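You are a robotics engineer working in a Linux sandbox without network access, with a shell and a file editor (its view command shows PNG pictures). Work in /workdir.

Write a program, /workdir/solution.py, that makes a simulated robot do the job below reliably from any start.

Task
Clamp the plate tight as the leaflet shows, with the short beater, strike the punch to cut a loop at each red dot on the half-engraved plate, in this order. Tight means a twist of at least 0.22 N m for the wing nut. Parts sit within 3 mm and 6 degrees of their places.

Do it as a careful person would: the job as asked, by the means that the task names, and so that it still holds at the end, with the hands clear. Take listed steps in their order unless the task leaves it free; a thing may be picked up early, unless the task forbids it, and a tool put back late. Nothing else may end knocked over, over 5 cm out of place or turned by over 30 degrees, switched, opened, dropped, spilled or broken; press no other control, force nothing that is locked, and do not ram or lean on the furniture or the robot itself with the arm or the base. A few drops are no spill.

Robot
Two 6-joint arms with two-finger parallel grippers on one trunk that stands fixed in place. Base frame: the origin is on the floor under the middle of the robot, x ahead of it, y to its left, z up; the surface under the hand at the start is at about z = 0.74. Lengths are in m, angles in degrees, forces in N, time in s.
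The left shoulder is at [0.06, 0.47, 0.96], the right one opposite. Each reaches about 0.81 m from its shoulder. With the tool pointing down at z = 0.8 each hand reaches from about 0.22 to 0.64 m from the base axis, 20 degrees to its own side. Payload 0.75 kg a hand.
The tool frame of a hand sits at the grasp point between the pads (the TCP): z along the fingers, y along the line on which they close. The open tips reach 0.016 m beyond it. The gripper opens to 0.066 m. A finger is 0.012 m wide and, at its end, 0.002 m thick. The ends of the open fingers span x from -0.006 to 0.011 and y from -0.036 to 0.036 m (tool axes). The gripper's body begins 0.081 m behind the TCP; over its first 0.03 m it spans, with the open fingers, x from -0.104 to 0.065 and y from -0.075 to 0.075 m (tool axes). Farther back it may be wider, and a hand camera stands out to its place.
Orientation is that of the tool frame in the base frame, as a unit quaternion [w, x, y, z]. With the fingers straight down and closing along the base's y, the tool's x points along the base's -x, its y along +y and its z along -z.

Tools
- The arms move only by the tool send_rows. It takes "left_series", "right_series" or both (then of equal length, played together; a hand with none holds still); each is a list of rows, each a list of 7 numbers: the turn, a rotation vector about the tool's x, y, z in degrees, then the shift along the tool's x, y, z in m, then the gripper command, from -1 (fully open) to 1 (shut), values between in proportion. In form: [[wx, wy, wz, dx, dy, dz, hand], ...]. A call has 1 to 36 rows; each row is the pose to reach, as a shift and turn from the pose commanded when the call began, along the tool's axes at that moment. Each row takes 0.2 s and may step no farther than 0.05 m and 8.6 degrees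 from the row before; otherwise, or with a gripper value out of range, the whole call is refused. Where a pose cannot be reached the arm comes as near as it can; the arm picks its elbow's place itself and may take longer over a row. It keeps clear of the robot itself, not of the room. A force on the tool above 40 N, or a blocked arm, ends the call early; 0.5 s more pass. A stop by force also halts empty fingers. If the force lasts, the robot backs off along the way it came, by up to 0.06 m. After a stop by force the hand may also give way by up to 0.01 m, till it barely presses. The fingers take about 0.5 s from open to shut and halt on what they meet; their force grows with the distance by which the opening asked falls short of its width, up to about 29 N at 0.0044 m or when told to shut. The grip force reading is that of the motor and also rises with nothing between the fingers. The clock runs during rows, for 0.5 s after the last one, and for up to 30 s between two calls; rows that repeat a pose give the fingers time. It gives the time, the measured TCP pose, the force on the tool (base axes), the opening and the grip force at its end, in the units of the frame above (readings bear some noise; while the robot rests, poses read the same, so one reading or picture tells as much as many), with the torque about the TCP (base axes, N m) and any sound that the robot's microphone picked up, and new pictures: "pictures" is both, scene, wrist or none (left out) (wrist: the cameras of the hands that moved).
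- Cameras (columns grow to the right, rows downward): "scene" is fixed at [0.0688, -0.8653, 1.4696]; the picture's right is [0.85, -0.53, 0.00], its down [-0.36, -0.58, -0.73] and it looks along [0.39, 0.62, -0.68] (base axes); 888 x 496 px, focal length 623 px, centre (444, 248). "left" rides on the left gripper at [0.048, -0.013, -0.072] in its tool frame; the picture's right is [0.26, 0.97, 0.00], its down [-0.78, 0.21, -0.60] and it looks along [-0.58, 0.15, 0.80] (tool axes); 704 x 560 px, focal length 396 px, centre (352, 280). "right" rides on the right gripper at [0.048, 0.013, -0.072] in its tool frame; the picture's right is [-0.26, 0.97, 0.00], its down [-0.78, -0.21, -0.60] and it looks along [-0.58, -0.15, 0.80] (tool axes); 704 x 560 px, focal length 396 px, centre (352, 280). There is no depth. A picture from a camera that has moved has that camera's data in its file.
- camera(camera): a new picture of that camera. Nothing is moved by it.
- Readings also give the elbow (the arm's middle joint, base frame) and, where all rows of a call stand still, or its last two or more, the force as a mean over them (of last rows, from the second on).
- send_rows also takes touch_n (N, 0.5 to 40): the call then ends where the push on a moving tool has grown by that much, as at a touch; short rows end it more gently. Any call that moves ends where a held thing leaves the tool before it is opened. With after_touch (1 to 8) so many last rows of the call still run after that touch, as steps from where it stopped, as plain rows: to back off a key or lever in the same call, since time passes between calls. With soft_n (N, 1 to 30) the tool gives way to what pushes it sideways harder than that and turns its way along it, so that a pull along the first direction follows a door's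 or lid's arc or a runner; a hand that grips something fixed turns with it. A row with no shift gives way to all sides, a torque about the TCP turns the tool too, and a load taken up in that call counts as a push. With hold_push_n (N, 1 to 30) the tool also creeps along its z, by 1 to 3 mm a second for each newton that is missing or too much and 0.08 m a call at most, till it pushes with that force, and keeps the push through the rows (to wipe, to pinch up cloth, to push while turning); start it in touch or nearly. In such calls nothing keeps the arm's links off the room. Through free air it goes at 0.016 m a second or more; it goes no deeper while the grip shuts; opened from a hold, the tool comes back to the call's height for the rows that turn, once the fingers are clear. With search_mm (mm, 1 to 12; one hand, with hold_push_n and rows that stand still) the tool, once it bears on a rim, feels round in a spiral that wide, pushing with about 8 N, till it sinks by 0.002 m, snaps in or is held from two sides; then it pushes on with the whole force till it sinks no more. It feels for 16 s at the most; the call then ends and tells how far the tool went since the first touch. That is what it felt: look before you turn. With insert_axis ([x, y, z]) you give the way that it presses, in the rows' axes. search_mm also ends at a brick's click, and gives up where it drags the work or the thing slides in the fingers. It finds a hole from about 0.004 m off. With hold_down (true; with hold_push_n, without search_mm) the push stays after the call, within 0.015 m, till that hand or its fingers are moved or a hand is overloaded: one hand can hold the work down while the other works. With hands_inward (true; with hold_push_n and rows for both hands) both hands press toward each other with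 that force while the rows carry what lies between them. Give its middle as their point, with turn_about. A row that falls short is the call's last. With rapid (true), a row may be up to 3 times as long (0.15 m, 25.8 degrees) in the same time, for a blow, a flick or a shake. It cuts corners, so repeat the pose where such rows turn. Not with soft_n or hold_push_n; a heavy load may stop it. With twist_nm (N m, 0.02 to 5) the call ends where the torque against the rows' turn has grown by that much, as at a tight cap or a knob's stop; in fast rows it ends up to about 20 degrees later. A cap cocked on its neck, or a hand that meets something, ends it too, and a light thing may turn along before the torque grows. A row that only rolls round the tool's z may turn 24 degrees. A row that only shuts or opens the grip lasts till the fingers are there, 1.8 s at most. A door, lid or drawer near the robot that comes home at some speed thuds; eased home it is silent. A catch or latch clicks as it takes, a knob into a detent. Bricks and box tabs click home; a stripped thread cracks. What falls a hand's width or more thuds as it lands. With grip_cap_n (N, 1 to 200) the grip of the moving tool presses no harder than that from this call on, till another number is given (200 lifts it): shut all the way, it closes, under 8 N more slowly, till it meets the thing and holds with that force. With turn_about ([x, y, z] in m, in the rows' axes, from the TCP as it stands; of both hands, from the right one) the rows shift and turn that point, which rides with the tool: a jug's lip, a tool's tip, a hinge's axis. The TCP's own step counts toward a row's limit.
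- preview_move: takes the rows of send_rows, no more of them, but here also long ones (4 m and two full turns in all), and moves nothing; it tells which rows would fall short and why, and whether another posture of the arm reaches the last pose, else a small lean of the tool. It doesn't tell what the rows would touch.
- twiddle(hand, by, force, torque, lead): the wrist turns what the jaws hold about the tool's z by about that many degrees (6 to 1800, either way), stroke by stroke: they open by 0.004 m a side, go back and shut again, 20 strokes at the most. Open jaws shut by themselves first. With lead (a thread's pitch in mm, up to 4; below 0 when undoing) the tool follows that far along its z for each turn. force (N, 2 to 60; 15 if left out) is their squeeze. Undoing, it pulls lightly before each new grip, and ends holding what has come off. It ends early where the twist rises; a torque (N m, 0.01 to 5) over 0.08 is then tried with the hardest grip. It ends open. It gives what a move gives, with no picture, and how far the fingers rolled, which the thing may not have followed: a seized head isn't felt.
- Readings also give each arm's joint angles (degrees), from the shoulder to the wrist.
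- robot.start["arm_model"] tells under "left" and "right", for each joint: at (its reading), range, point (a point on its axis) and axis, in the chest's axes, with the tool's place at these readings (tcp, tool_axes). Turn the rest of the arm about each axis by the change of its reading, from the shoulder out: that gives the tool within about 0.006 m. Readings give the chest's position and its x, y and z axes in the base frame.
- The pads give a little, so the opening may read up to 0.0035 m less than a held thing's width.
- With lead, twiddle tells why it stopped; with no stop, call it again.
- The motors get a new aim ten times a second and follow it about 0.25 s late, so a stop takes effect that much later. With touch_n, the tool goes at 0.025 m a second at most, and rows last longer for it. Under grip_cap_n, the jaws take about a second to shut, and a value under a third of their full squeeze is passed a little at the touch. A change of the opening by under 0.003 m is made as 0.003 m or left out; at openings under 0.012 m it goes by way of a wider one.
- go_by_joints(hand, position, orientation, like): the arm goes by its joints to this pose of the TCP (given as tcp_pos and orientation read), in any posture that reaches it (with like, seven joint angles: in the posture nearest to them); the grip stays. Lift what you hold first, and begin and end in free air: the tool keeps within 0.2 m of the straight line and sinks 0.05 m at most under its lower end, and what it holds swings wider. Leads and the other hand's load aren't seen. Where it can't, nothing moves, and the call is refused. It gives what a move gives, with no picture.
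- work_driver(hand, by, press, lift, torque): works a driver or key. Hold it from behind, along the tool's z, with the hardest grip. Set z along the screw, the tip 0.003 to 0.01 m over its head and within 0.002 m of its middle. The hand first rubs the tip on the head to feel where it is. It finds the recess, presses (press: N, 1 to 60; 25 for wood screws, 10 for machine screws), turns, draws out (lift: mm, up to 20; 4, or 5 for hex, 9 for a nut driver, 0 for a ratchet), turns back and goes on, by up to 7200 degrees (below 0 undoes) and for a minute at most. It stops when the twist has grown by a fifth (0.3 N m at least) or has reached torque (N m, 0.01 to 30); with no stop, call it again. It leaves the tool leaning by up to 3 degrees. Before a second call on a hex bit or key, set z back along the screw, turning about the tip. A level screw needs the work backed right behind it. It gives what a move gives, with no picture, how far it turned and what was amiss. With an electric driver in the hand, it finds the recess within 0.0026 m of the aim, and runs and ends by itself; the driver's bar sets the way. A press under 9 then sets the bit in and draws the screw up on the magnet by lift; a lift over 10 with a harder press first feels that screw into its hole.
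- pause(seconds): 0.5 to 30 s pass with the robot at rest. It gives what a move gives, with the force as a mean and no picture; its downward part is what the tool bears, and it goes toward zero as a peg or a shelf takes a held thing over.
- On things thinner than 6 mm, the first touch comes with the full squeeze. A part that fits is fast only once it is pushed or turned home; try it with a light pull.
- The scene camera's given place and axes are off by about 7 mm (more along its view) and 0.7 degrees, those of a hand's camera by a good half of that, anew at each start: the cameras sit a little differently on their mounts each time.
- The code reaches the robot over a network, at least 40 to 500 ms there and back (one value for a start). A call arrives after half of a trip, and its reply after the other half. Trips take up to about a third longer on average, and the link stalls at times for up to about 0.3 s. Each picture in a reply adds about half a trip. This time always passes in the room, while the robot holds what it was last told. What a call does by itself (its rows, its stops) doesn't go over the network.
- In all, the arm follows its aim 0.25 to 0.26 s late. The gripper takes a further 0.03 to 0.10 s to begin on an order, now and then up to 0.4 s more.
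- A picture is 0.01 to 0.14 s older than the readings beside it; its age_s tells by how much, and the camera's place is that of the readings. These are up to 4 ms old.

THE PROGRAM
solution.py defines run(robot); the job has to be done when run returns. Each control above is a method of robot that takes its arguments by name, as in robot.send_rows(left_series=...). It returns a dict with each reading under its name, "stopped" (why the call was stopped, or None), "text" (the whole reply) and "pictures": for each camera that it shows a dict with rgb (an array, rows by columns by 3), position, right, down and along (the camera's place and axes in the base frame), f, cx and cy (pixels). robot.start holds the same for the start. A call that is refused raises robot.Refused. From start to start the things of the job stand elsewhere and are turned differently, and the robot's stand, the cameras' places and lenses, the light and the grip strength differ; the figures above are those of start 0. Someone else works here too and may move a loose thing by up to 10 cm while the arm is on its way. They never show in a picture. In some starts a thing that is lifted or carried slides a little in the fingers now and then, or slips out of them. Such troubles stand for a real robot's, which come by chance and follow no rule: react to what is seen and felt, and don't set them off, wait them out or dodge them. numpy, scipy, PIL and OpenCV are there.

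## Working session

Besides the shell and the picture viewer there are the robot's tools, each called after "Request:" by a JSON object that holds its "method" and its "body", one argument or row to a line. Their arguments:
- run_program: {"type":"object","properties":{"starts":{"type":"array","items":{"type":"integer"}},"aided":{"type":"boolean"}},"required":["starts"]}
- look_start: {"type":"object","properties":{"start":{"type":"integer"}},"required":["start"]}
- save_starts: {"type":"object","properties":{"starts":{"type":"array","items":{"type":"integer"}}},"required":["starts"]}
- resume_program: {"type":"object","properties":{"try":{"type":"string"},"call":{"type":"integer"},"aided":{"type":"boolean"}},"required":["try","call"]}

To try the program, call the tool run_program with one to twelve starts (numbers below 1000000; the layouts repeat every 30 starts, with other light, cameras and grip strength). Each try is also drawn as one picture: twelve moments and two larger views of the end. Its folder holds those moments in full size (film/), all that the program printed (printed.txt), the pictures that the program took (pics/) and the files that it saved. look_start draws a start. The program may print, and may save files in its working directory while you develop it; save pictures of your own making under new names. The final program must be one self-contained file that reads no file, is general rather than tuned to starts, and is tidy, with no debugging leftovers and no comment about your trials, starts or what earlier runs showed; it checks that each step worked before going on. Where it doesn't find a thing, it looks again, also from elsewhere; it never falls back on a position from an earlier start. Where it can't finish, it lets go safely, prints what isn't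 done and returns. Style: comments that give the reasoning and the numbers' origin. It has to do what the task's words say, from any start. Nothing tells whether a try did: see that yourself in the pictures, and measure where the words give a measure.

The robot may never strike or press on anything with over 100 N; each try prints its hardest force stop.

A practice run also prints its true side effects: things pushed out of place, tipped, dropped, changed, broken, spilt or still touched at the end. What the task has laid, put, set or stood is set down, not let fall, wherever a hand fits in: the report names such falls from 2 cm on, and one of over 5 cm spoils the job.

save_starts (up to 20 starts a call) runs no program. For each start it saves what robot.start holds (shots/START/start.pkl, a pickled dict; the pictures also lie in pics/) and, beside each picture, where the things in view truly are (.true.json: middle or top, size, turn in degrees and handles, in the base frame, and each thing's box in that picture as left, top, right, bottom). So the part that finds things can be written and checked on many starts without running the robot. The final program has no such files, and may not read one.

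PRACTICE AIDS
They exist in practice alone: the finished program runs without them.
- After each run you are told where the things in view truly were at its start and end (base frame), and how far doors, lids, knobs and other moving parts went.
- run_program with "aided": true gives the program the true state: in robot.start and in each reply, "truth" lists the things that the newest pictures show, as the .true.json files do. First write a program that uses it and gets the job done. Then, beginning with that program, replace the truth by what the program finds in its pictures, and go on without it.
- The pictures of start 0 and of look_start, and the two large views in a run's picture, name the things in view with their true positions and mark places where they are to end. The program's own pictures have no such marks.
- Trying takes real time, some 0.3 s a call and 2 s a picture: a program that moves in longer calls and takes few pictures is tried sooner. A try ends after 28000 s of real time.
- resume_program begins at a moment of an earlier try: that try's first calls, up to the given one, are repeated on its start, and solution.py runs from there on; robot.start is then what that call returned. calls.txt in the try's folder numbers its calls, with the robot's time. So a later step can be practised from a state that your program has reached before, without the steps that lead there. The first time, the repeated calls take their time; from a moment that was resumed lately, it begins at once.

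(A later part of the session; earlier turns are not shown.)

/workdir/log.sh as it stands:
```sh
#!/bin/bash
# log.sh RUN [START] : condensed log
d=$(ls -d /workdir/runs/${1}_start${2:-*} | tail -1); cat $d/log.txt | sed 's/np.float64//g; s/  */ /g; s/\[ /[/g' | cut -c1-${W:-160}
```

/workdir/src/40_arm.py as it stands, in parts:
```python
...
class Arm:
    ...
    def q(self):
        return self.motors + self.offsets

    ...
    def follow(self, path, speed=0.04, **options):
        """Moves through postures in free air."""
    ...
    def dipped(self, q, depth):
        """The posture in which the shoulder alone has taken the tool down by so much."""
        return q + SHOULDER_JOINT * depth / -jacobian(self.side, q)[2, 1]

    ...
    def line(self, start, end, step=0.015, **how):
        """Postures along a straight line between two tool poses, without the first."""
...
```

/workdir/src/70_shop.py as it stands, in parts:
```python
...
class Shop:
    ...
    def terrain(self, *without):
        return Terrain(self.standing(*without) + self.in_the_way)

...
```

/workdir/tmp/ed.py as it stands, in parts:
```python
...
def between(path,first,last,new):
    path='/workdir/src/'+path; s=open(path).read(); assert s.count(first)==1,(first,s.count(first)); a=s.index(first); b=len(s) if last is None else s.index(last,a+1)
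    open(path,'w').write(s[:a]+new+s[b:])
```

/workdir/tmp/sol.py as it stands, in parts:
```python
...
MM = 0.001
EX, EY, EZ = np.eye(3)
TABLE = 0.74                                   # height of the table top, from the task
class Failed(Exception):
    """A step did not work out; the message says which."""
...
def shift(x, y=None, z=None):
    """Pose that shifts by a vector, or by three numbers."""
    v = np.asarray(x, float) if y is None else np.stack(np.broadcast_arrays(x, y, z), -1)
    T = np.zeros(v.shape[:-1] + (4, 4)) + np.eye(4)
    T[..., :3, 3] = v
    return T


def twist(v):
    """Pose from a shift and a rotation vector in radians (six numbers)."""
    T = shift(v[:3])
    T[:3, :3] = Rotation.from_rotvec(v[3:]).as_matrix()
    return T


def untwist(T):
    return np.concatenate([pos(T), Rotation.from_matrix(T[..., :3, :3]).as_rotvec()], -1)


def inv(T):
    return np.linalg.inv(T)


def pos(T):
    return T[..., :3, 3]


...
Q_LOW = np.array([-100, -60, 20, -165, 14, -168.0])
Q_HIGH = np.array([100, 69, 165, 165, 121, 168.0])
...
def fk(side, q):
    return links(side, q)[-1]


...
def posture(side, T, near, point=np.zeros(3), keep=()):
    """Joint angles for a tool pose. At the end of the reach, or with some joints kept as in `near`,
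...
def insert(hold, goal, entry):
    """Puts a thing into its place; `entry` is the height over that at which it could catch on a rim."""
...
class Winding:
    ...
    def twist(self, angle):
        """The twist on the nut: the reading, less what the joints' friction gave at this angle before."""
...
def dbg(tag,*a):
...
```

```bash
cd /workdir && W=200 ./log.sh 058 105 | awk '/STATE tight/{on=1} on' | head -70
```

```text
[1575 3048s] STATE tight at call 1575
[1578 3060s] stand stand m1.00/116 [0.29 0.24 0.53] #171
[1580 3069s] take punch m0.86/217 [-0. -0.1 -1.3] #172
[1583 3078s] line_up 1 0.4412
[1585 3081s] descend 1 0.5 0.585 5.474 -5.488
[1586 3082s] at [-0.93 3.4 0.23] [-1.97 0.19 -10.94] 9.97448
[1588 3085s] line_up 1 0.7746
[1589 3087s] descend 0 0.5 0.7135 2.723 -9.026
[1590 3088s] at [-0.79 4.28 0.14] [-1.79 -0.26 -11.88] 9.97448
[1592 3092s] line_up 1 1.136
[1593 3093s] descend 0 0.5 0.5392 2.299 -9.432
[1594 3094s] at [-1.38 5.13 0.76] [-2.5 1.19 -11.77] 9.97448
[1594 3094s] TROUBLE the fingers do not get round the punch
[1599 3107s] stand stand m1.00/77 [0.07 -0.83 -0.49] #173
[1601 3117s] take punch m0.80/211 [-0.6 0.6 -0.4] #174
[1604 3126s] line_up 1 0.2767
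[1607 3130s] descend 2 0.5 0.2214 2.432 -9.852
[1608 3131s] at [-1.28 4.55 0.23] [-2.1 0.86 -12.32] 10.85943
[1610 3135s] line_up 1 0.9435
[1615 3141s] descend 4 0.5 -0.2501 1.107 -11.51
[1616 3142s] at [-1.83 5.25 0.2 ] [-2.18 -0.81 -12.73] 10.85943
[1618 3146s] line_up 1 0.7117
[1620 3148s] descend 1 0.5 0.2169 1.539 -7.721
[1621 3150s] at [-1.48 5.28 0.51] [-2.62 -0.21 -10.03] 10.85943
[1621 3150s] TROUBLE the fingers do not get round the punch
[1626 3162s] stand stand m1.00/75 [0.01 0.51 -0.06] #175
[1628 3172s] take punch m0.78/213 [-0.3 0.3 -0.4] #176
[1631 3181s] line_up 1 0.3092
[1633 3183s] descend 1 0.5 0.3344 1.989 -6.166
[1634 3185s] at [-0.77 3.71 0.49] [-1.46 0.62 -8.24] 10.996342
[1636 3188s] line_up 1 0.1559
[1639 3192s] descend 2 0.5 0.2818 3.329 -7.758
[1640 3193s] at [-0.95 4.48 0.31] [-2.32 0.41 -11.55] 10.996342
[1642 3197s] line_up 1 0.603
[1644 3199s] descend 1 0.5 0.4557 2.721 -6.468
[1645 3201s] at [-1.15 4.06 0.13] [-1.2 0.09 -9.24] 10.996342
[1645 3201s] TROUBLE the fingers do not get round the punch
[1650 3214s] stand stand m1.00/74 [-0.05 0.08 -0.12] #177
[1652 3224s] take punch m0.79/212 [-0.4 0.2 -0.1] #178
[1653 3229s] line_up 0 0.6757
[1654 3231s] descend 0 0.03395 0.09282 1.521 6.274
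[1655 3232s] at [0.49 -0.35 -0.13] [1.12 -0.32 1.27] 11.352897
[1656 3234s] width 0.0104
[1657 3236s] lifted punch 9.425 8.807 [3.8 -0.55] [9.6 -1.4 -7.6]
[1660 3250s] take beater m0.90/129 [-1.7 -0.7 -0.7] #179
[1663 3257s] line_up 1 0.456
[1665 3259s] descend 1 0.5 0.03369 1.257 6.701
[1666 3261s] at [0.7 -0.14 -0.2 ] [-0.15 0.73 -1.15] 5.8507323
[1667 3262s] width 0.0468
[1668 3264s] lifted beater 9.215 7.862 [3.13 1.04] [-1.5 0.4 -9.2]
[1668 3264s] aside -0.2461 [34.69 28.57 95.34 37.42 23.24 127.4 ] 2.246
[1670 3274s] punch m1.00/67 [1.09 -0.98 0.1 -0.95 -1.54 -0.1 ] #180
[1672 3278s] line_up 1 0.3027
[1674 3280s] descend 1 -0.06563 -0.18 2.615 16.61
[1676 3284s] lower -0.2914 -0.3479
[1677 3285s] watch m0.82/94 m0.66/105 [-1.57 -1.48 0.14] [-2.77 0.01 0.03 -0.96 -0.86 -0. ] #181
[1677 3285s] tip m0.59/39 0 [0.73 -0.67 0. ] 1.615 [1.88 -1.35 -0.14] [-2.4 4.3 6.9] [0. 0. 0.] [-49.4 24.2 80.8] y-109.0 t1 #182
[1679 3292s] TEXT stops so far: 1
[1679 3292s] TEXT stopped in row 6 (right hand): the arm was blocked; the commanded pose is now the measured one
[1679 3292s] STOP stopped in row 6 (right hand): the arm was blocked; the commanded pose is now the measured one
[1680 3293s] anchor [-0.01 -0.01 0.08 0.02 -0.01 -0.27]
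[1683 3302s] watch m0.76/97 m0.65/99 [-1.8 -1.3 0.43] [-1.9 -0.08 -0.29 -0.74 -2.82 -0.04] #183
[1683 3302s] blow 0 0.058 0 116 [-48.4 25.2 80.8] y-108.0 t2 [-2.3 2.4 25.8] y-90.0 t0
[1684 3304s] ADRIFT left 0.006 [0.12 -1.47 -0.05 0.54 0.06 0.06] [-62. 39. 99. 108. 56. -138.]
[1684 3304s] aside 0.5456 [34.1 32.95 96.28 74.43 17.53 90.59] 1.953
[1686 3310s] punch m1.00/66 [1.83 -1.43 -0.4 -1.33 -2.16 -0.14] #184
[1687 3311s] anchor [-0. -0.04 0.02 0.02 0.06 0.04]
[1690 3316s] line_up 2 0.1092
[1691 3317s] descend 0 -0.03167 -0.1016 1.219 15.46
[1693 3321s] lower -0.5295 -0.5792
```

```bash
cd /workdir && W=220 ./log.sh 058 90 | awk '/STATE tight/{on=1} on' | grep -v -E "lower|descend|line_up|anchor" | head -70
```

```text
[1352 2224s] STATE tight at call 1352
[1355 2232s] stand stand m0.98/112 [0.1 -0.22 0.83] #133
[1357 2240s] take punch m0.74/219 [-0.2 1. -0.8] #134
[1362 2252s] at [0.84 -2.02 -0.23] [0.25 -0.65 -0.06] 10.3181
[1363 2254s] width 0.0087
[1364 2256s] lifted punch 9.13 8.538 [2.98 -0.25] [8.6 -3. -6.6]
[1367 2267s] take beater m0.95/190 [0.1 0.3 0.3] #135
[1373 2279s] at [0. 0.04 -0.3 ] [-0.44 -0.2 -0.54] 8.380294
[1374 2280s] width 0.0469
[1375 2282s] lifted beater 7.854 6.69 [3.18 0.5 ] [1.7 -0.2 -9.6]
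[1375 2282s] aside 0.3223 [31.8 23.07 97.86 27.93 35.71 -51.88] 2.889
[1377 2289s] punch m0.69/102 [-2.69 -0.14 -1.16 -0.52 1.45 0.04] #136
[1386 2300s] watch m0.88/57 m0.53/73 [0.76 -0.5 -0.27] [-1.67 -0.08 3.03 0.03 2.17 0.24] #137
[1386 2300s] tip m0.71/42 0 [-1.68 2.47 0. ] 0.8708 [1.07 0.29 -4.62] [-3.2 4.7 4.7] [0. 0. 0.] [-44.9 23.4 80.7] y-138.0 t2 #138
[1395 2312s] watch m0.86/58 m0.49/65 [0.92 -0.23 -0.29] [-1.33 -0.05 2.89 -0. 2.31 0.28] #139
[1395 2312s] tip m0.71/41 0 [1.66 0.81 0. ] 1.527 [1.55 0.08 0.13] [-2.1 6.1 4.7] [2.74 -2.18 -4.62] [-41.9 21.4 80.7] y-137.0 t2 #140
[1403 2321s] watch m0.85/55 m0.66/65 [0.86 -0.86 -0.11] [-0.76 -0.07 3.15 0.04 2.05 0.22] #141
[1403 2321s] tip m0.78/40 0 [1.26 2.49 0. ] 1.669 [1.42 2.28 -0.04] [-1.3 3.9 6.2] [2.63 -2.9 -4.48] [-41.9 22.4 80.7] y-138.0 t2 #142
[1410 2330s] watch m0.88/59 m0.64/58 [0.95 -0.57 -0.29] [-3.31 -0.01 2.82 -0.02 2.41 0.32] #143
[1410 2330s] tip m0.76/41 0 [0.77 -1.17 0. ] 0.9751 [0.76 -1. -0.04] [-1.3 3.9 5.2] [2.79 -3.11 -4.52] [-41.8 19.4 80.7] y-138.0 t1 #144
[1414 2343s] watch m0.94/72 m0.59/71 [0.91 -0.58 -0.27] [7.41 1.23 2.89 -0.12 0.56 -0.07] #145
[1414 2343s] blow 0 0.058 0 111.8 [-40.8 18.4 80.7] y-138.0 t1 [5.3 -0.2 25.7] y-89.0 t0
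[1415 2346s] aside 0.1207 [31.77 22.08 101.57 33.22 32.87 -58.07] 3.094
[1417 2349s] punch m0.70/102 [-1.27 0.2 -1.39 -0.09 -0.71 -0.04] #146
[1425 2360s] watch m0.94/71 m0.64/80 [0.75 -1.17 0.09] [7.35 1.07 2.94 -0.1 0.49 -0.16] #147
[1425 2360s] tip m0.89/44 0 [-1.13 -1.76 0. ] 0.7466 [0.65 -1.8 -0.29] [-3.4 7.5 5.4] [2.78 -2.94 -4.56] [-45.7 -4.6 80.7] y-138.0 t2 #148
[1434 2371s] watch m0.96/72 m0.63/79 [0.95 -1.11 -0.17] [7.26 1.11 2.98 -0.1 0.41 -0.15] #149
[1434 2371s] tip m0.86/44 0 [0.12 0.22 -0. ] 1.167 [0.24 -0.06 0.14] [-0.9 1.7 4.1] [4.56 -2.98 -4.85] [-46.7 -2.6 80.7] y-138.0 t1 #150
[1438 2384s] watch m0.94/65 m0.70/82 [0.87 -1.46 -0.01] [2.66 -0.53 3.18 -0.04 -2.05 0.12] #151
[1438 2384s] blow 1 0.058 15.22 117.1 [-45.7 -1.6 80.7] y-138.0 t1 [5.3 -0.2 25.7] y-89.0 t0
[1439 2386s] aside -0.2334 [21.78 41.95 70.8 45.27 67.34 -99.25] 1.238
[1441 2392s] punch m0.80/103 [0.11 0.72 -1.77 0.61 -3.65 -0.05] #152
[1446 2398s] watch m0.88/65 m0.77/142 [0.01 3.1 -0.35] [-1.51 -0.53 1.93 -0.07 -2. 0.06] #153
[1446 2398s] tip m0.48/46 0 [0.95 -2.66 -0. ] 0.2532 [1.34 -0.59 -0.91] [-3.6 7.6 4.3] [4.68 -3.26 -4.71] [-35.5 -26.5 80.7] y-138.0 t6 #154
[1455 2409s] watch m0.85/66 m0.78/139 [0.07 3.24 -0.3 ] [-2.11 -0.53 1.82 -0.05 -2.1 0.01] #155
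[1455 2409s] tip m0.58/43 0 [1. 2.45 0. ] 0.604 [2. 1.45 0.04] [-1.9 4.3 6.5] [5.07 -1.19 -5.62] [-35.5 -22.5 80.7] y-138.0 t6 #156
[1463 2419s] watch m0.91/65 m0.78/138 [0.03 3.26 -0.33] [-1.7 -0.77 2.15 -0.1 -2.23 -0.08] #157
[1463 2419s] tip m0.53/45 0 [1.91 -2.13 -0. ] 0.2856 [1.05 -1.34 -0.04] [-4.5 9.9 5.2] [6.08 -2.19 -5.58] [-34.5 -26.5 80.7] y-138.0 t7 #158
[1471 2429s] watch m0.91/66 m0.80/136 [0.02 3.2 -0.33] [-1.18 -0.86 2.26 -0.22 -2.24 -0.08] #159
[1471 2429s] tip m0.51/45 0 [0.36 -0.66 -0. ] 0.747 [0.44 -0.45 -0.02] [-0.6 1.6 5.5] [5.22 -1.4 -5.62] [-35.5 -24.5 80.7] y-138.0 t7 #160
[1473 2436s] GIVE UP there is no clear way for the arm
[1473 2436s] STATE last at call 1473
[1473 2436s] TROUBLE there is no clear way for the arm
[1475 2439s] TROUBLE there is no clear way for the arm
[1477 2442s] TROUBLE there is no clear way for the arm
[1479 2445s] TROUBLE there is no clear way for the arm
```

```bash
cd /workdir && tail -48 runs/061_start93/solution.py; cut -c1-200 runs/061_start93/log.txt | grep -v -E "descend|line_up|anchor"; cat tmp/far.py; cat tmp/seq.py
```

```text
    spot=apply(thing.pose,np.array([local])*MM)[0]
    corner=np.array([PAD_X+5*MM,0,16*MM])
    best=None
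    for p in (pitch,pitch-5,pitch-10,pitch-15,pitch-20,pitch+5,pitch+10):
      for sgn in (1,):
        R=pointing(out+dyaw,p)
        tips=apply(R,np.array([[PAD_X+5*MM,0,16*MM],[PAD_X-5*MM,0,16*MM]])); c=tips[np.argmin(tips[:,2])]
        T=shift(spot-c)@R
        exact=Terrain(shop.standing(),0)
        g=exact.gap(exact.tight,T[None],finger_points(opening))[0]
        T=shift(-g*EZ)@T
        if best is None and joint_room(ik(arm.side,T))>-.5: best=T; LOG('pitch %d lifted by %.1f'%(p,-g*1e3))
    if best is None: LOG('no reach'); return
    T=best
    arm.open_to(MAX_OPENING)
    shop.travel(arm,lookout(shop,arm,thing,T,terrain),terrain)
    view=arm.look(); fit=refit(shop,[view],thing); dbg('take',thing,view,fit)
    t0=true_thing(shop,arm,thing)
    T=shift(pos(fit.pose)-pos(thing.pose))@T; thing.pose=fit.pose
    arm.open_to(opening)
    above=shift(.03*EZ)@T; hover=arm.dipped(posture(arm.side,T,arm.q),-9*MM)
    arm.follow(arm.line(arm.tool,above)+arm.line(above,fk(arm.side,hover)),.012)
    arm.descend(arm.line_up(T,9*MM,tolerance=1.2*MM))
    for k in range(6):
        z=arm.tool[2,3]; arm.ease([arm.dipped(arm.aim,4*MM)],.003)
        if z-arm.tool[2,3]<1.5*MM: break
    arm.ease([arm.dipped(arm.aim,over*MM)],.003)
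    dbg('pressed',(pos(arm.tool)-pos(T))*1e3,arm.force,arm.look())
    pull=np.append(-polar(length*MM,out),0)
    start=fk(arm.side,arm.aim)
    for k in range(1,4):
        arm.ease([posture(arm.side,shift(pull*k/3)@start,arm.aim)],.004)
        dbg('drag',(pos(arm.tool)-pos(T))*1e3,arm.force)
    dbg('dragged',arm.look())
    arm.rise(.04); arm.open_to(MAX_OPENING)
    v=arm.look(); t1=true_thing(shop,arm,thing)
    d=(np.array(t1['centre'])-t0['centre'])*1e3
    dbg('RESULT',local,opening,'along %.0f side %.0f'%(d@unit(pull),np.cross(unit(pull),d)[2]),'yaw %s->%s tilt %s'%(t0['yaw'],t1['yaw'],t1['tilt']),v)
    thing.pose=shift(d*MM)@thing.pose
    shop.find_again(thing)
def run(robot):
    try:
        robot=Counting(robot); shop=load_state(robot,'/workdir/runs/058_start93/state_cal.pkl')
        for a in shop.arms.values(): a.read(robot.start)
        nut=max(shop.named('nut'),key=lambda t:t.middle[0]); arm=shop.arms['right']
        for local,opening,over in (((13,0,15),0,6),((0,0,5),0,6),((-13,0,15),0,6),((0,0,5),.01,6),((0,0,15),.02,6),((0,0,20),0,6)):
            drag_test(shop,nut,arm,local,opening,45,0,25,over)
    except Exception: LOG(traceback.format_exc()); raise
[78 198s] pitch 40 lifted by 2.6
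[80 207s] take nut m1.00/83 [-0.1  0.4  1. ] #1
[86 214s] pressed [ 1.74 -0.9  -1.22] [-6.3  0.4  5.8] #2
[87 216s] drag [-6.74 -0.06 -1.03] [12.6  0.5 -1.5]
[88 217s] drag [-15.22  -0.09  -2.32] [10.2  2.  -2.7]
[89 219s] drag [-24.64  -0.29  -4.24] [11.4 -1.2 -1.5]
[90 220s] dragged #3
[92 223s] RESULT (13, 0, 15) 0 along 1 side 1 yaw 119.0->122.0 tilt 110 #4
[96 231s] find nut 0 [np.float64(0.91)] [ 710.66 -488.81  751.99] [-0.    0.94 -0.34]
[96 231s] pitch 40 lifted by 10.2
[98 242s] take nut m1.00/94 [-0.4  0.4  0.8] #5
[106 252s] pressed [ 1.01  0.28 -3.3 ] [-7.4  0.1  5.8] #6
[107 253s] drag [-8.32  1.7  -1.96] [9.8 0.4 0.1]
[108 255s] drag [-17.09   2.14  -3.91] [ 6.9  0.4 -0.3]
[109 256s] drag [-29.24   0.67 -14.94] [ 9.4  0.9 -5.7]
[110 257s] dragged #7
[112 260s] RESULT (0, 0, 5) 0 along 20 side 5 yaw 122.0->75.0 tilt 0 #8
[116 269s] find nut 0 [np.float64(0.96)] [ 700.64 -488.02  740.88] [-0.  0.  1.]
[116 269s] pitch 40 lifted by 10.4
[118 278s] take nut m1.00/131 [-0.5  0.3  1. ] #9
[126 288s] pressed [-1.72  0.26 -8.05] [-4.   0.9  2.2] #10
[127 290s] drag [-11.73   0.13 -11.39] [10.4 -0.1 -5. ]
[128 291s] drag [-20.34   1.04 -11.08] [ 4.6  0.3 -5.5]
[129 292s] drag [-27.5    1.14  -9.77] [ 9.1  0.2 -4.8]
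[130 293s] dragged #11
[132 296s] RESULT (-13, 0, 15) 0 along 0 side -0 yaw 75.0->75.0 tilt 0 #12
[136 305s] find nut 0 [np.float64(0.99)] [ 700.51 -488.28  740.67] [ 0. -0.  1.]
[136 305s] pitch 35 lifted by 10.2
[138 318s] take nut m0.99/124 [-0.1  0.7  1.1] #13
[148 330s] pressed [-2.46  0.35 -4.71] [-10.2   0.    7.1] #14
[149 332s] drag [-11.65  -0.55 -10.24] [10.8 -0.1 -4.8]
[150 333s] drag [-20.03  -0.61 -10.95] [10.9 -0.2 -5.6]
[151 335s] drag [-28.49  -0.69 -10.09] [10.3  0.4 -3.7]
[152 336s] dragged #15
[154 339s] RESULT (0, 0, 5) 0.01 along -3 side 2 yaw 75.0->78.0 tilt 0 #16
[158 347s] find nut 0 [np.float64(0.97)] [ 703.86 -489.69  740.91] [ 0. -0.  1.]
[158 347s] pitch 40 lifted by 9.7
[160 359s] take nut m0.99/130 [-0.2  0.6  1. ] #17
[167 368s] pressed [ 3.06  3.79 -0.35] [-5.2  1.4  7.8] #18
[168 370s] drag [-5.64  5.16 -0.27] [8.6 0.9 0.5]
[169 371s] drag [-15.33   5.89  -2.95] [ 7.2  1.  -0.3]
[170 373s] drag [-28.42   4.49 -13.51] [ 9.6  0.5 -5.2]
[171 373s] dragged #19
[173 376s] RESULT (0, 0, 15) 0.02 along 21 side 1 yaw 78.0->75.0 tilt 110 #20
[177 385s] find nut 0 [np.float64(0.99)] [ 694.19 -492.24  752.19] [ 0.    0.94 -0.34]
[177 385s] pitch 35 lifted by 5.9
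[179 397s] take nut m0.96/123 [ 0.4 -0.1  0.2] #21
[190 410s] pressed [ -0.93   0.98 -10.28] [-8.8  1.1 11.4] #22
[191 412s] drag [ -8.39   1.61 -10.16] [13.4  0.1 -0.1]
[192 413s] drag [-16.88   1.29 -10.01] [12.2  0.2  1. ]
[193 414s] drag [-25.97   0.84  -9.92] [12.2  1.1  0.2]
[194 415s] dragged #23
[196 418s] RESULT (0, 0, 20) 0 along -1 side -0 yaw 75.0->75.0 tilt 110 #24
[200 426s] find nut 0 [np.float64(0.99)] [ 694.46 -492.88  752.17] [ 0.    0.94 -0.34]
from seq import *
for k in range(30):
    shop=make(k); places=leaflet_places()
    clamp=[(KINDS[p.name].shape, shop.block@p.pose) for p in places]
    for t in shop.things:
        if t.name in SMALL_PARTS and (t.middle[0]>.55 or abs(t.middle[1])<.2):
            a=start_station(shop,t,shop.terrain(t)).least
            if a>=3.5:
                d=t.middle-pos(shop.block); s=nearest_side(t.middle); r=t.middle-SHOULDER[s]
                print(k,t.name,(t.middle*1e3).round(),'least %.1f'%a,'from block %.0f at %.0f'%(np.hypot(*d[:2])*1e3-151,heading(d)),'reach %.0f at %.0f'%(np.hypot(*r[:2])*1e3,heading(r)),'x-axis rel out %.0f'%wrap(heading(t.pose[:3,0])-heading(r),180),'z rel %.0f'%wrap(heading(t.pose[:3,2])-heading(r)),flush=True)
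import sol,sys,time
from sol import *
L=pickle.load(open('layouts.pkl','rb'))
SH={n:s for n,s in NAMES.values()}
def make(k):
    B=L[k]['block']; P=L[k]['parts']; shop=Shop.__new__(Shop); shop.in_the_way=[]; shop.waiting=None; shop.rng=np.random.default_rng(k)
    shop.calibration=SimpleNamespace(block=B); shop.arms={s:SimpleNamespace(side=s,hold=None) for s in SIDES}
    shop.things=[Thing(m,SH[m],U.copy()) for m,U in P]
    return shop
OUT=[]
def take(shop,thing,move,*a):
    thing.pose=move.start
    Ta,Tb=move.start@move.grip,move.end@move.grip
    g=max(gravity_torque(move.side,ik(move.side,T),move.kind.mass)[1] for T in (Ta,Tb))
    OUT.append('%s%s%s%.0f(%d,%d%s)'%(thing.name[:2],'' if move.kind.exact else '~',move.side[0].upper() if move.settle is None else '>',move.cost,angle_between(Ta[:3,2],-EZ),angle_between(Tb[:3,2],-EZ),' g%.1f'%g if g>10.3 else ''))
    return SimpleNamespace(thing=thing,arm=None,kind=move.kind,shop=shop)
def set_down(hold,pose,settle=np.eye(4)): hold.thing.pose=settle@pose
sol.take=take; sol.set_down=set_down; sol.insert=lambda *a:None; sol.dbg=lambda *a:None
sol.inspect=lambda shop,arm,thing,play: inv(shop.block)@thing.pose
sol.Place.met_by=lambda s,p:True
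if __name__=='__main__':
  for k in map(int,sys.argv[1:]):
    shop=make(k); OUT.clear(); t0=time.time(); places=leaflet_places()
    try:
        sol.fetch_early(shop,places); OUT.append('|')
        for p in places: sol.fit_part(shop,p)
    except Failed as e: OUT.append('FAILED '+str(e))
    print(k,'%ds'%(time.time()-t0),len(OUT)-1,' '.join(OUT),flush=True)
```

```bash
cd /workdir && cp -r src tmp/src_bak_s11 && cat tmp/ed.py
cd tmp && cat > e1.py <<'E'
from ed import *
# ---- line_up
between('40_arm.py','        hover = self.dipped(posture(self.side, T, self.q, point), -height)','            self.follow([self.q + (change - 1.1) * moves, self.q + change * moves], 0.008)','''        ideal = posture(self.side, T, self.q, point)
        change = self.dipped(ideal, -height) - self.q
        change *= abs(change) > [0.3, 0.15, 0.7, 2, 2, 2]
        if change.any():
            self.follow([self.q + change], 0.01)

        def askew(q):
            return np.degrees(np.linalg.norm(untwist(fk(self.side, q) @ inv(fk(self.side, ideal)))[3:]))

        for attempt in range(8):
            landing = posture(self.side, T, self.q, point, keep=(0, 2, 3, 4, 5))
            miss = np.linalg.norm(pos((fk(self.side, landing) - T) @ shift(point)))
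            better = posture(self.side, T, self.q, point, keep=(0, 2))
            if askew(better) > 2.5:             # the wrist of a level hand cannot make up for the elbow
                better = posture(self.side, T, self.q, point, keep=(0,))
            change = self.dipped(better, -height) - self.q
            if attempt == 7 or (miss < tolerance * (1 + attempt / 6) and (askew(landing) < 1.2 or abs(change[2:]).max() < 1)):
                dbg("line_up", attempt, miss * 1e3, askew(landing))
                return landing
            moves = abs(change) > [1, 0, 0.1, 0.1, 0.1, 0.4]
            # The shoulder joins in only where the hand would otherwise end up too low.
            moves[1] = change[1] < self.dipped(self.q, -height / 2)[1] - self.q[1]
            self.follow([self.q + (change - [0, 0.5, 0.8, 1.1, 1.1, 1.1]) * moves, self.q + change * moves], 0.008)''')

# ---- travel
between('70_shop.py','        best, best_gap = None, -np.inf\n        for height in TABLE','        arm.follow(best, 0.03 if arm.hold else 0.044)','''        ways = []

        def consider(first, across, last):
            stops = [first[-1], *across, last[0]]
            path = np.concatenate([np.linspace(a, b, 40) for a, b in zip(stops, stops[1:])])
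            ways.append((terrain.gap(terrain.wide, fk(arm.side, path), skin).min(), first, across, last))
            return ways[-1][0]

        for height in TABLE + np.array([0, 0.08, 0.11, 0.14, 0.17, 0.21, 0.26, 0.32, 0.38]):
            first = arm.line(start, shift((height - start[2, 3]) * EZ) @ start, 0.04) if height > start[2, 3] else [arm.q]
            last = [goal]
            for k in range(int(np.ceil((height - end[2, 3]) / 0.04))):
                last.insert(0, posture(arm.side, shift(min(0.04 * k + 0.04, height - end[2, 3]) * EZ) @ end, last[0]))
            if consider(first, [], last) > margin:
                break
        # Where the other arm is too tall to go over, detours round it are tried at random.
        for _, first, _, last in 30 * ways[3:]:
            if max(way[0] for way in ways) > 5 * MM:
                break
            consider(first, [np.clip(self.rng.normal((first[-1] + last[0]) / 2, 20), Q_LOW, Q_HIGH)], last)
        gap, first, across, last = max(ways, key=lambda way: way[0])
        if gap < 0:
            raise Failed("there is no clear way for the arm")
        if across: dbg("DETOUR", len(ways), gap)
        arm.follow(first + across + last, 0.03 if arm.hold else 0.044)''')
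E
python3 e1.py; cd ..; sed -n '/def travel/,/arm.follow(first/p' src/70_shop.py
```

```text
def sub(path,old,new,n=1):
    path='/workdir/src/'+path; s=open(path).read(); assert s.count(old)==n,(path,old,s.count(old)); open(path,'w').write(s.replace(old,new))
def between(path,first,last,new):
    path='/workdir/src/'+path; s=open(path).read(); assert s.count(first)==1,(first,s.count(first)); a=s.index(first); b=len(s) if last is None else s.index(last,a+1)
    open(path,'w').write(s[:a]+new+s[b:])
    def travel(self, arm, goal, terrain=None, margin=0.02):
        """Goes up, across and down to a posture, no higher than is needed to clear everything."""
        for other in self.arms.values():
            if other not in (arm, self.waiting) and abs(goal - PARKED).max() > 5:
                self.park(other)
        terrain, skin = terrain or self.terrain(), hand_skin(arm, arm.opening)
        start, end = arm.tool, fk(arm.side, goal)
        ways = []

        def consider(first, across, last):
            stops = [first[-1], *across, last[0]]
            path = np.concatenate([np.linspace(a, b, 40) for a, b in zip(stops, stops[1:])])
            ways.append((terrain.gap(terrain.wide, fk(arm.side, path), skin).min(), first, across, last))
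            return ways[-1][0]

        for height in TABLE + np.array([0, 0.08, 0.11, 0.14, 0.17, 0.21, 0.26, 0.32, 0.38]):
            first = arm.line(start, shift((height - start[2, 3]) * EZ) @ start, 0.04) if height > start[2, 3] else [arm.q]
            last = [goal]
            for k in range(int(np.ceil((height - end[2, 3]) / 0.04))):
                last.insert(0, posture(arm.side, shift(min(0.04 * k + 0.04, height - end[2, 3]) * EZ) @ end, last[0]))
            if consider(first, [], last) > margin:
                break
        # Where the other arm is too tall to go over, detours round it are tried at random.
        for _, first, _, last in 30 * ways[3:]:
            if max(way[0] for way in ways) > 5 * MM:
                break
            consider(first, [np.clip(self.rng.normal((first[-1] + last[0]) / 2, 20), Q_LOW, Q_HIGH)], last)
        gap, first, across, last = max(ways, key=lambda way: way[0])
        if gap < 0:
            raise Failed("there is no clear way for the arm")
        if across: dbg("DETOUR", len(ways), gap)
        arm.follow(first + across + last, 0.03 if arm.hold else 0.044)        arm.follow(best, 0.03 if arm.hold else 0.044)
```

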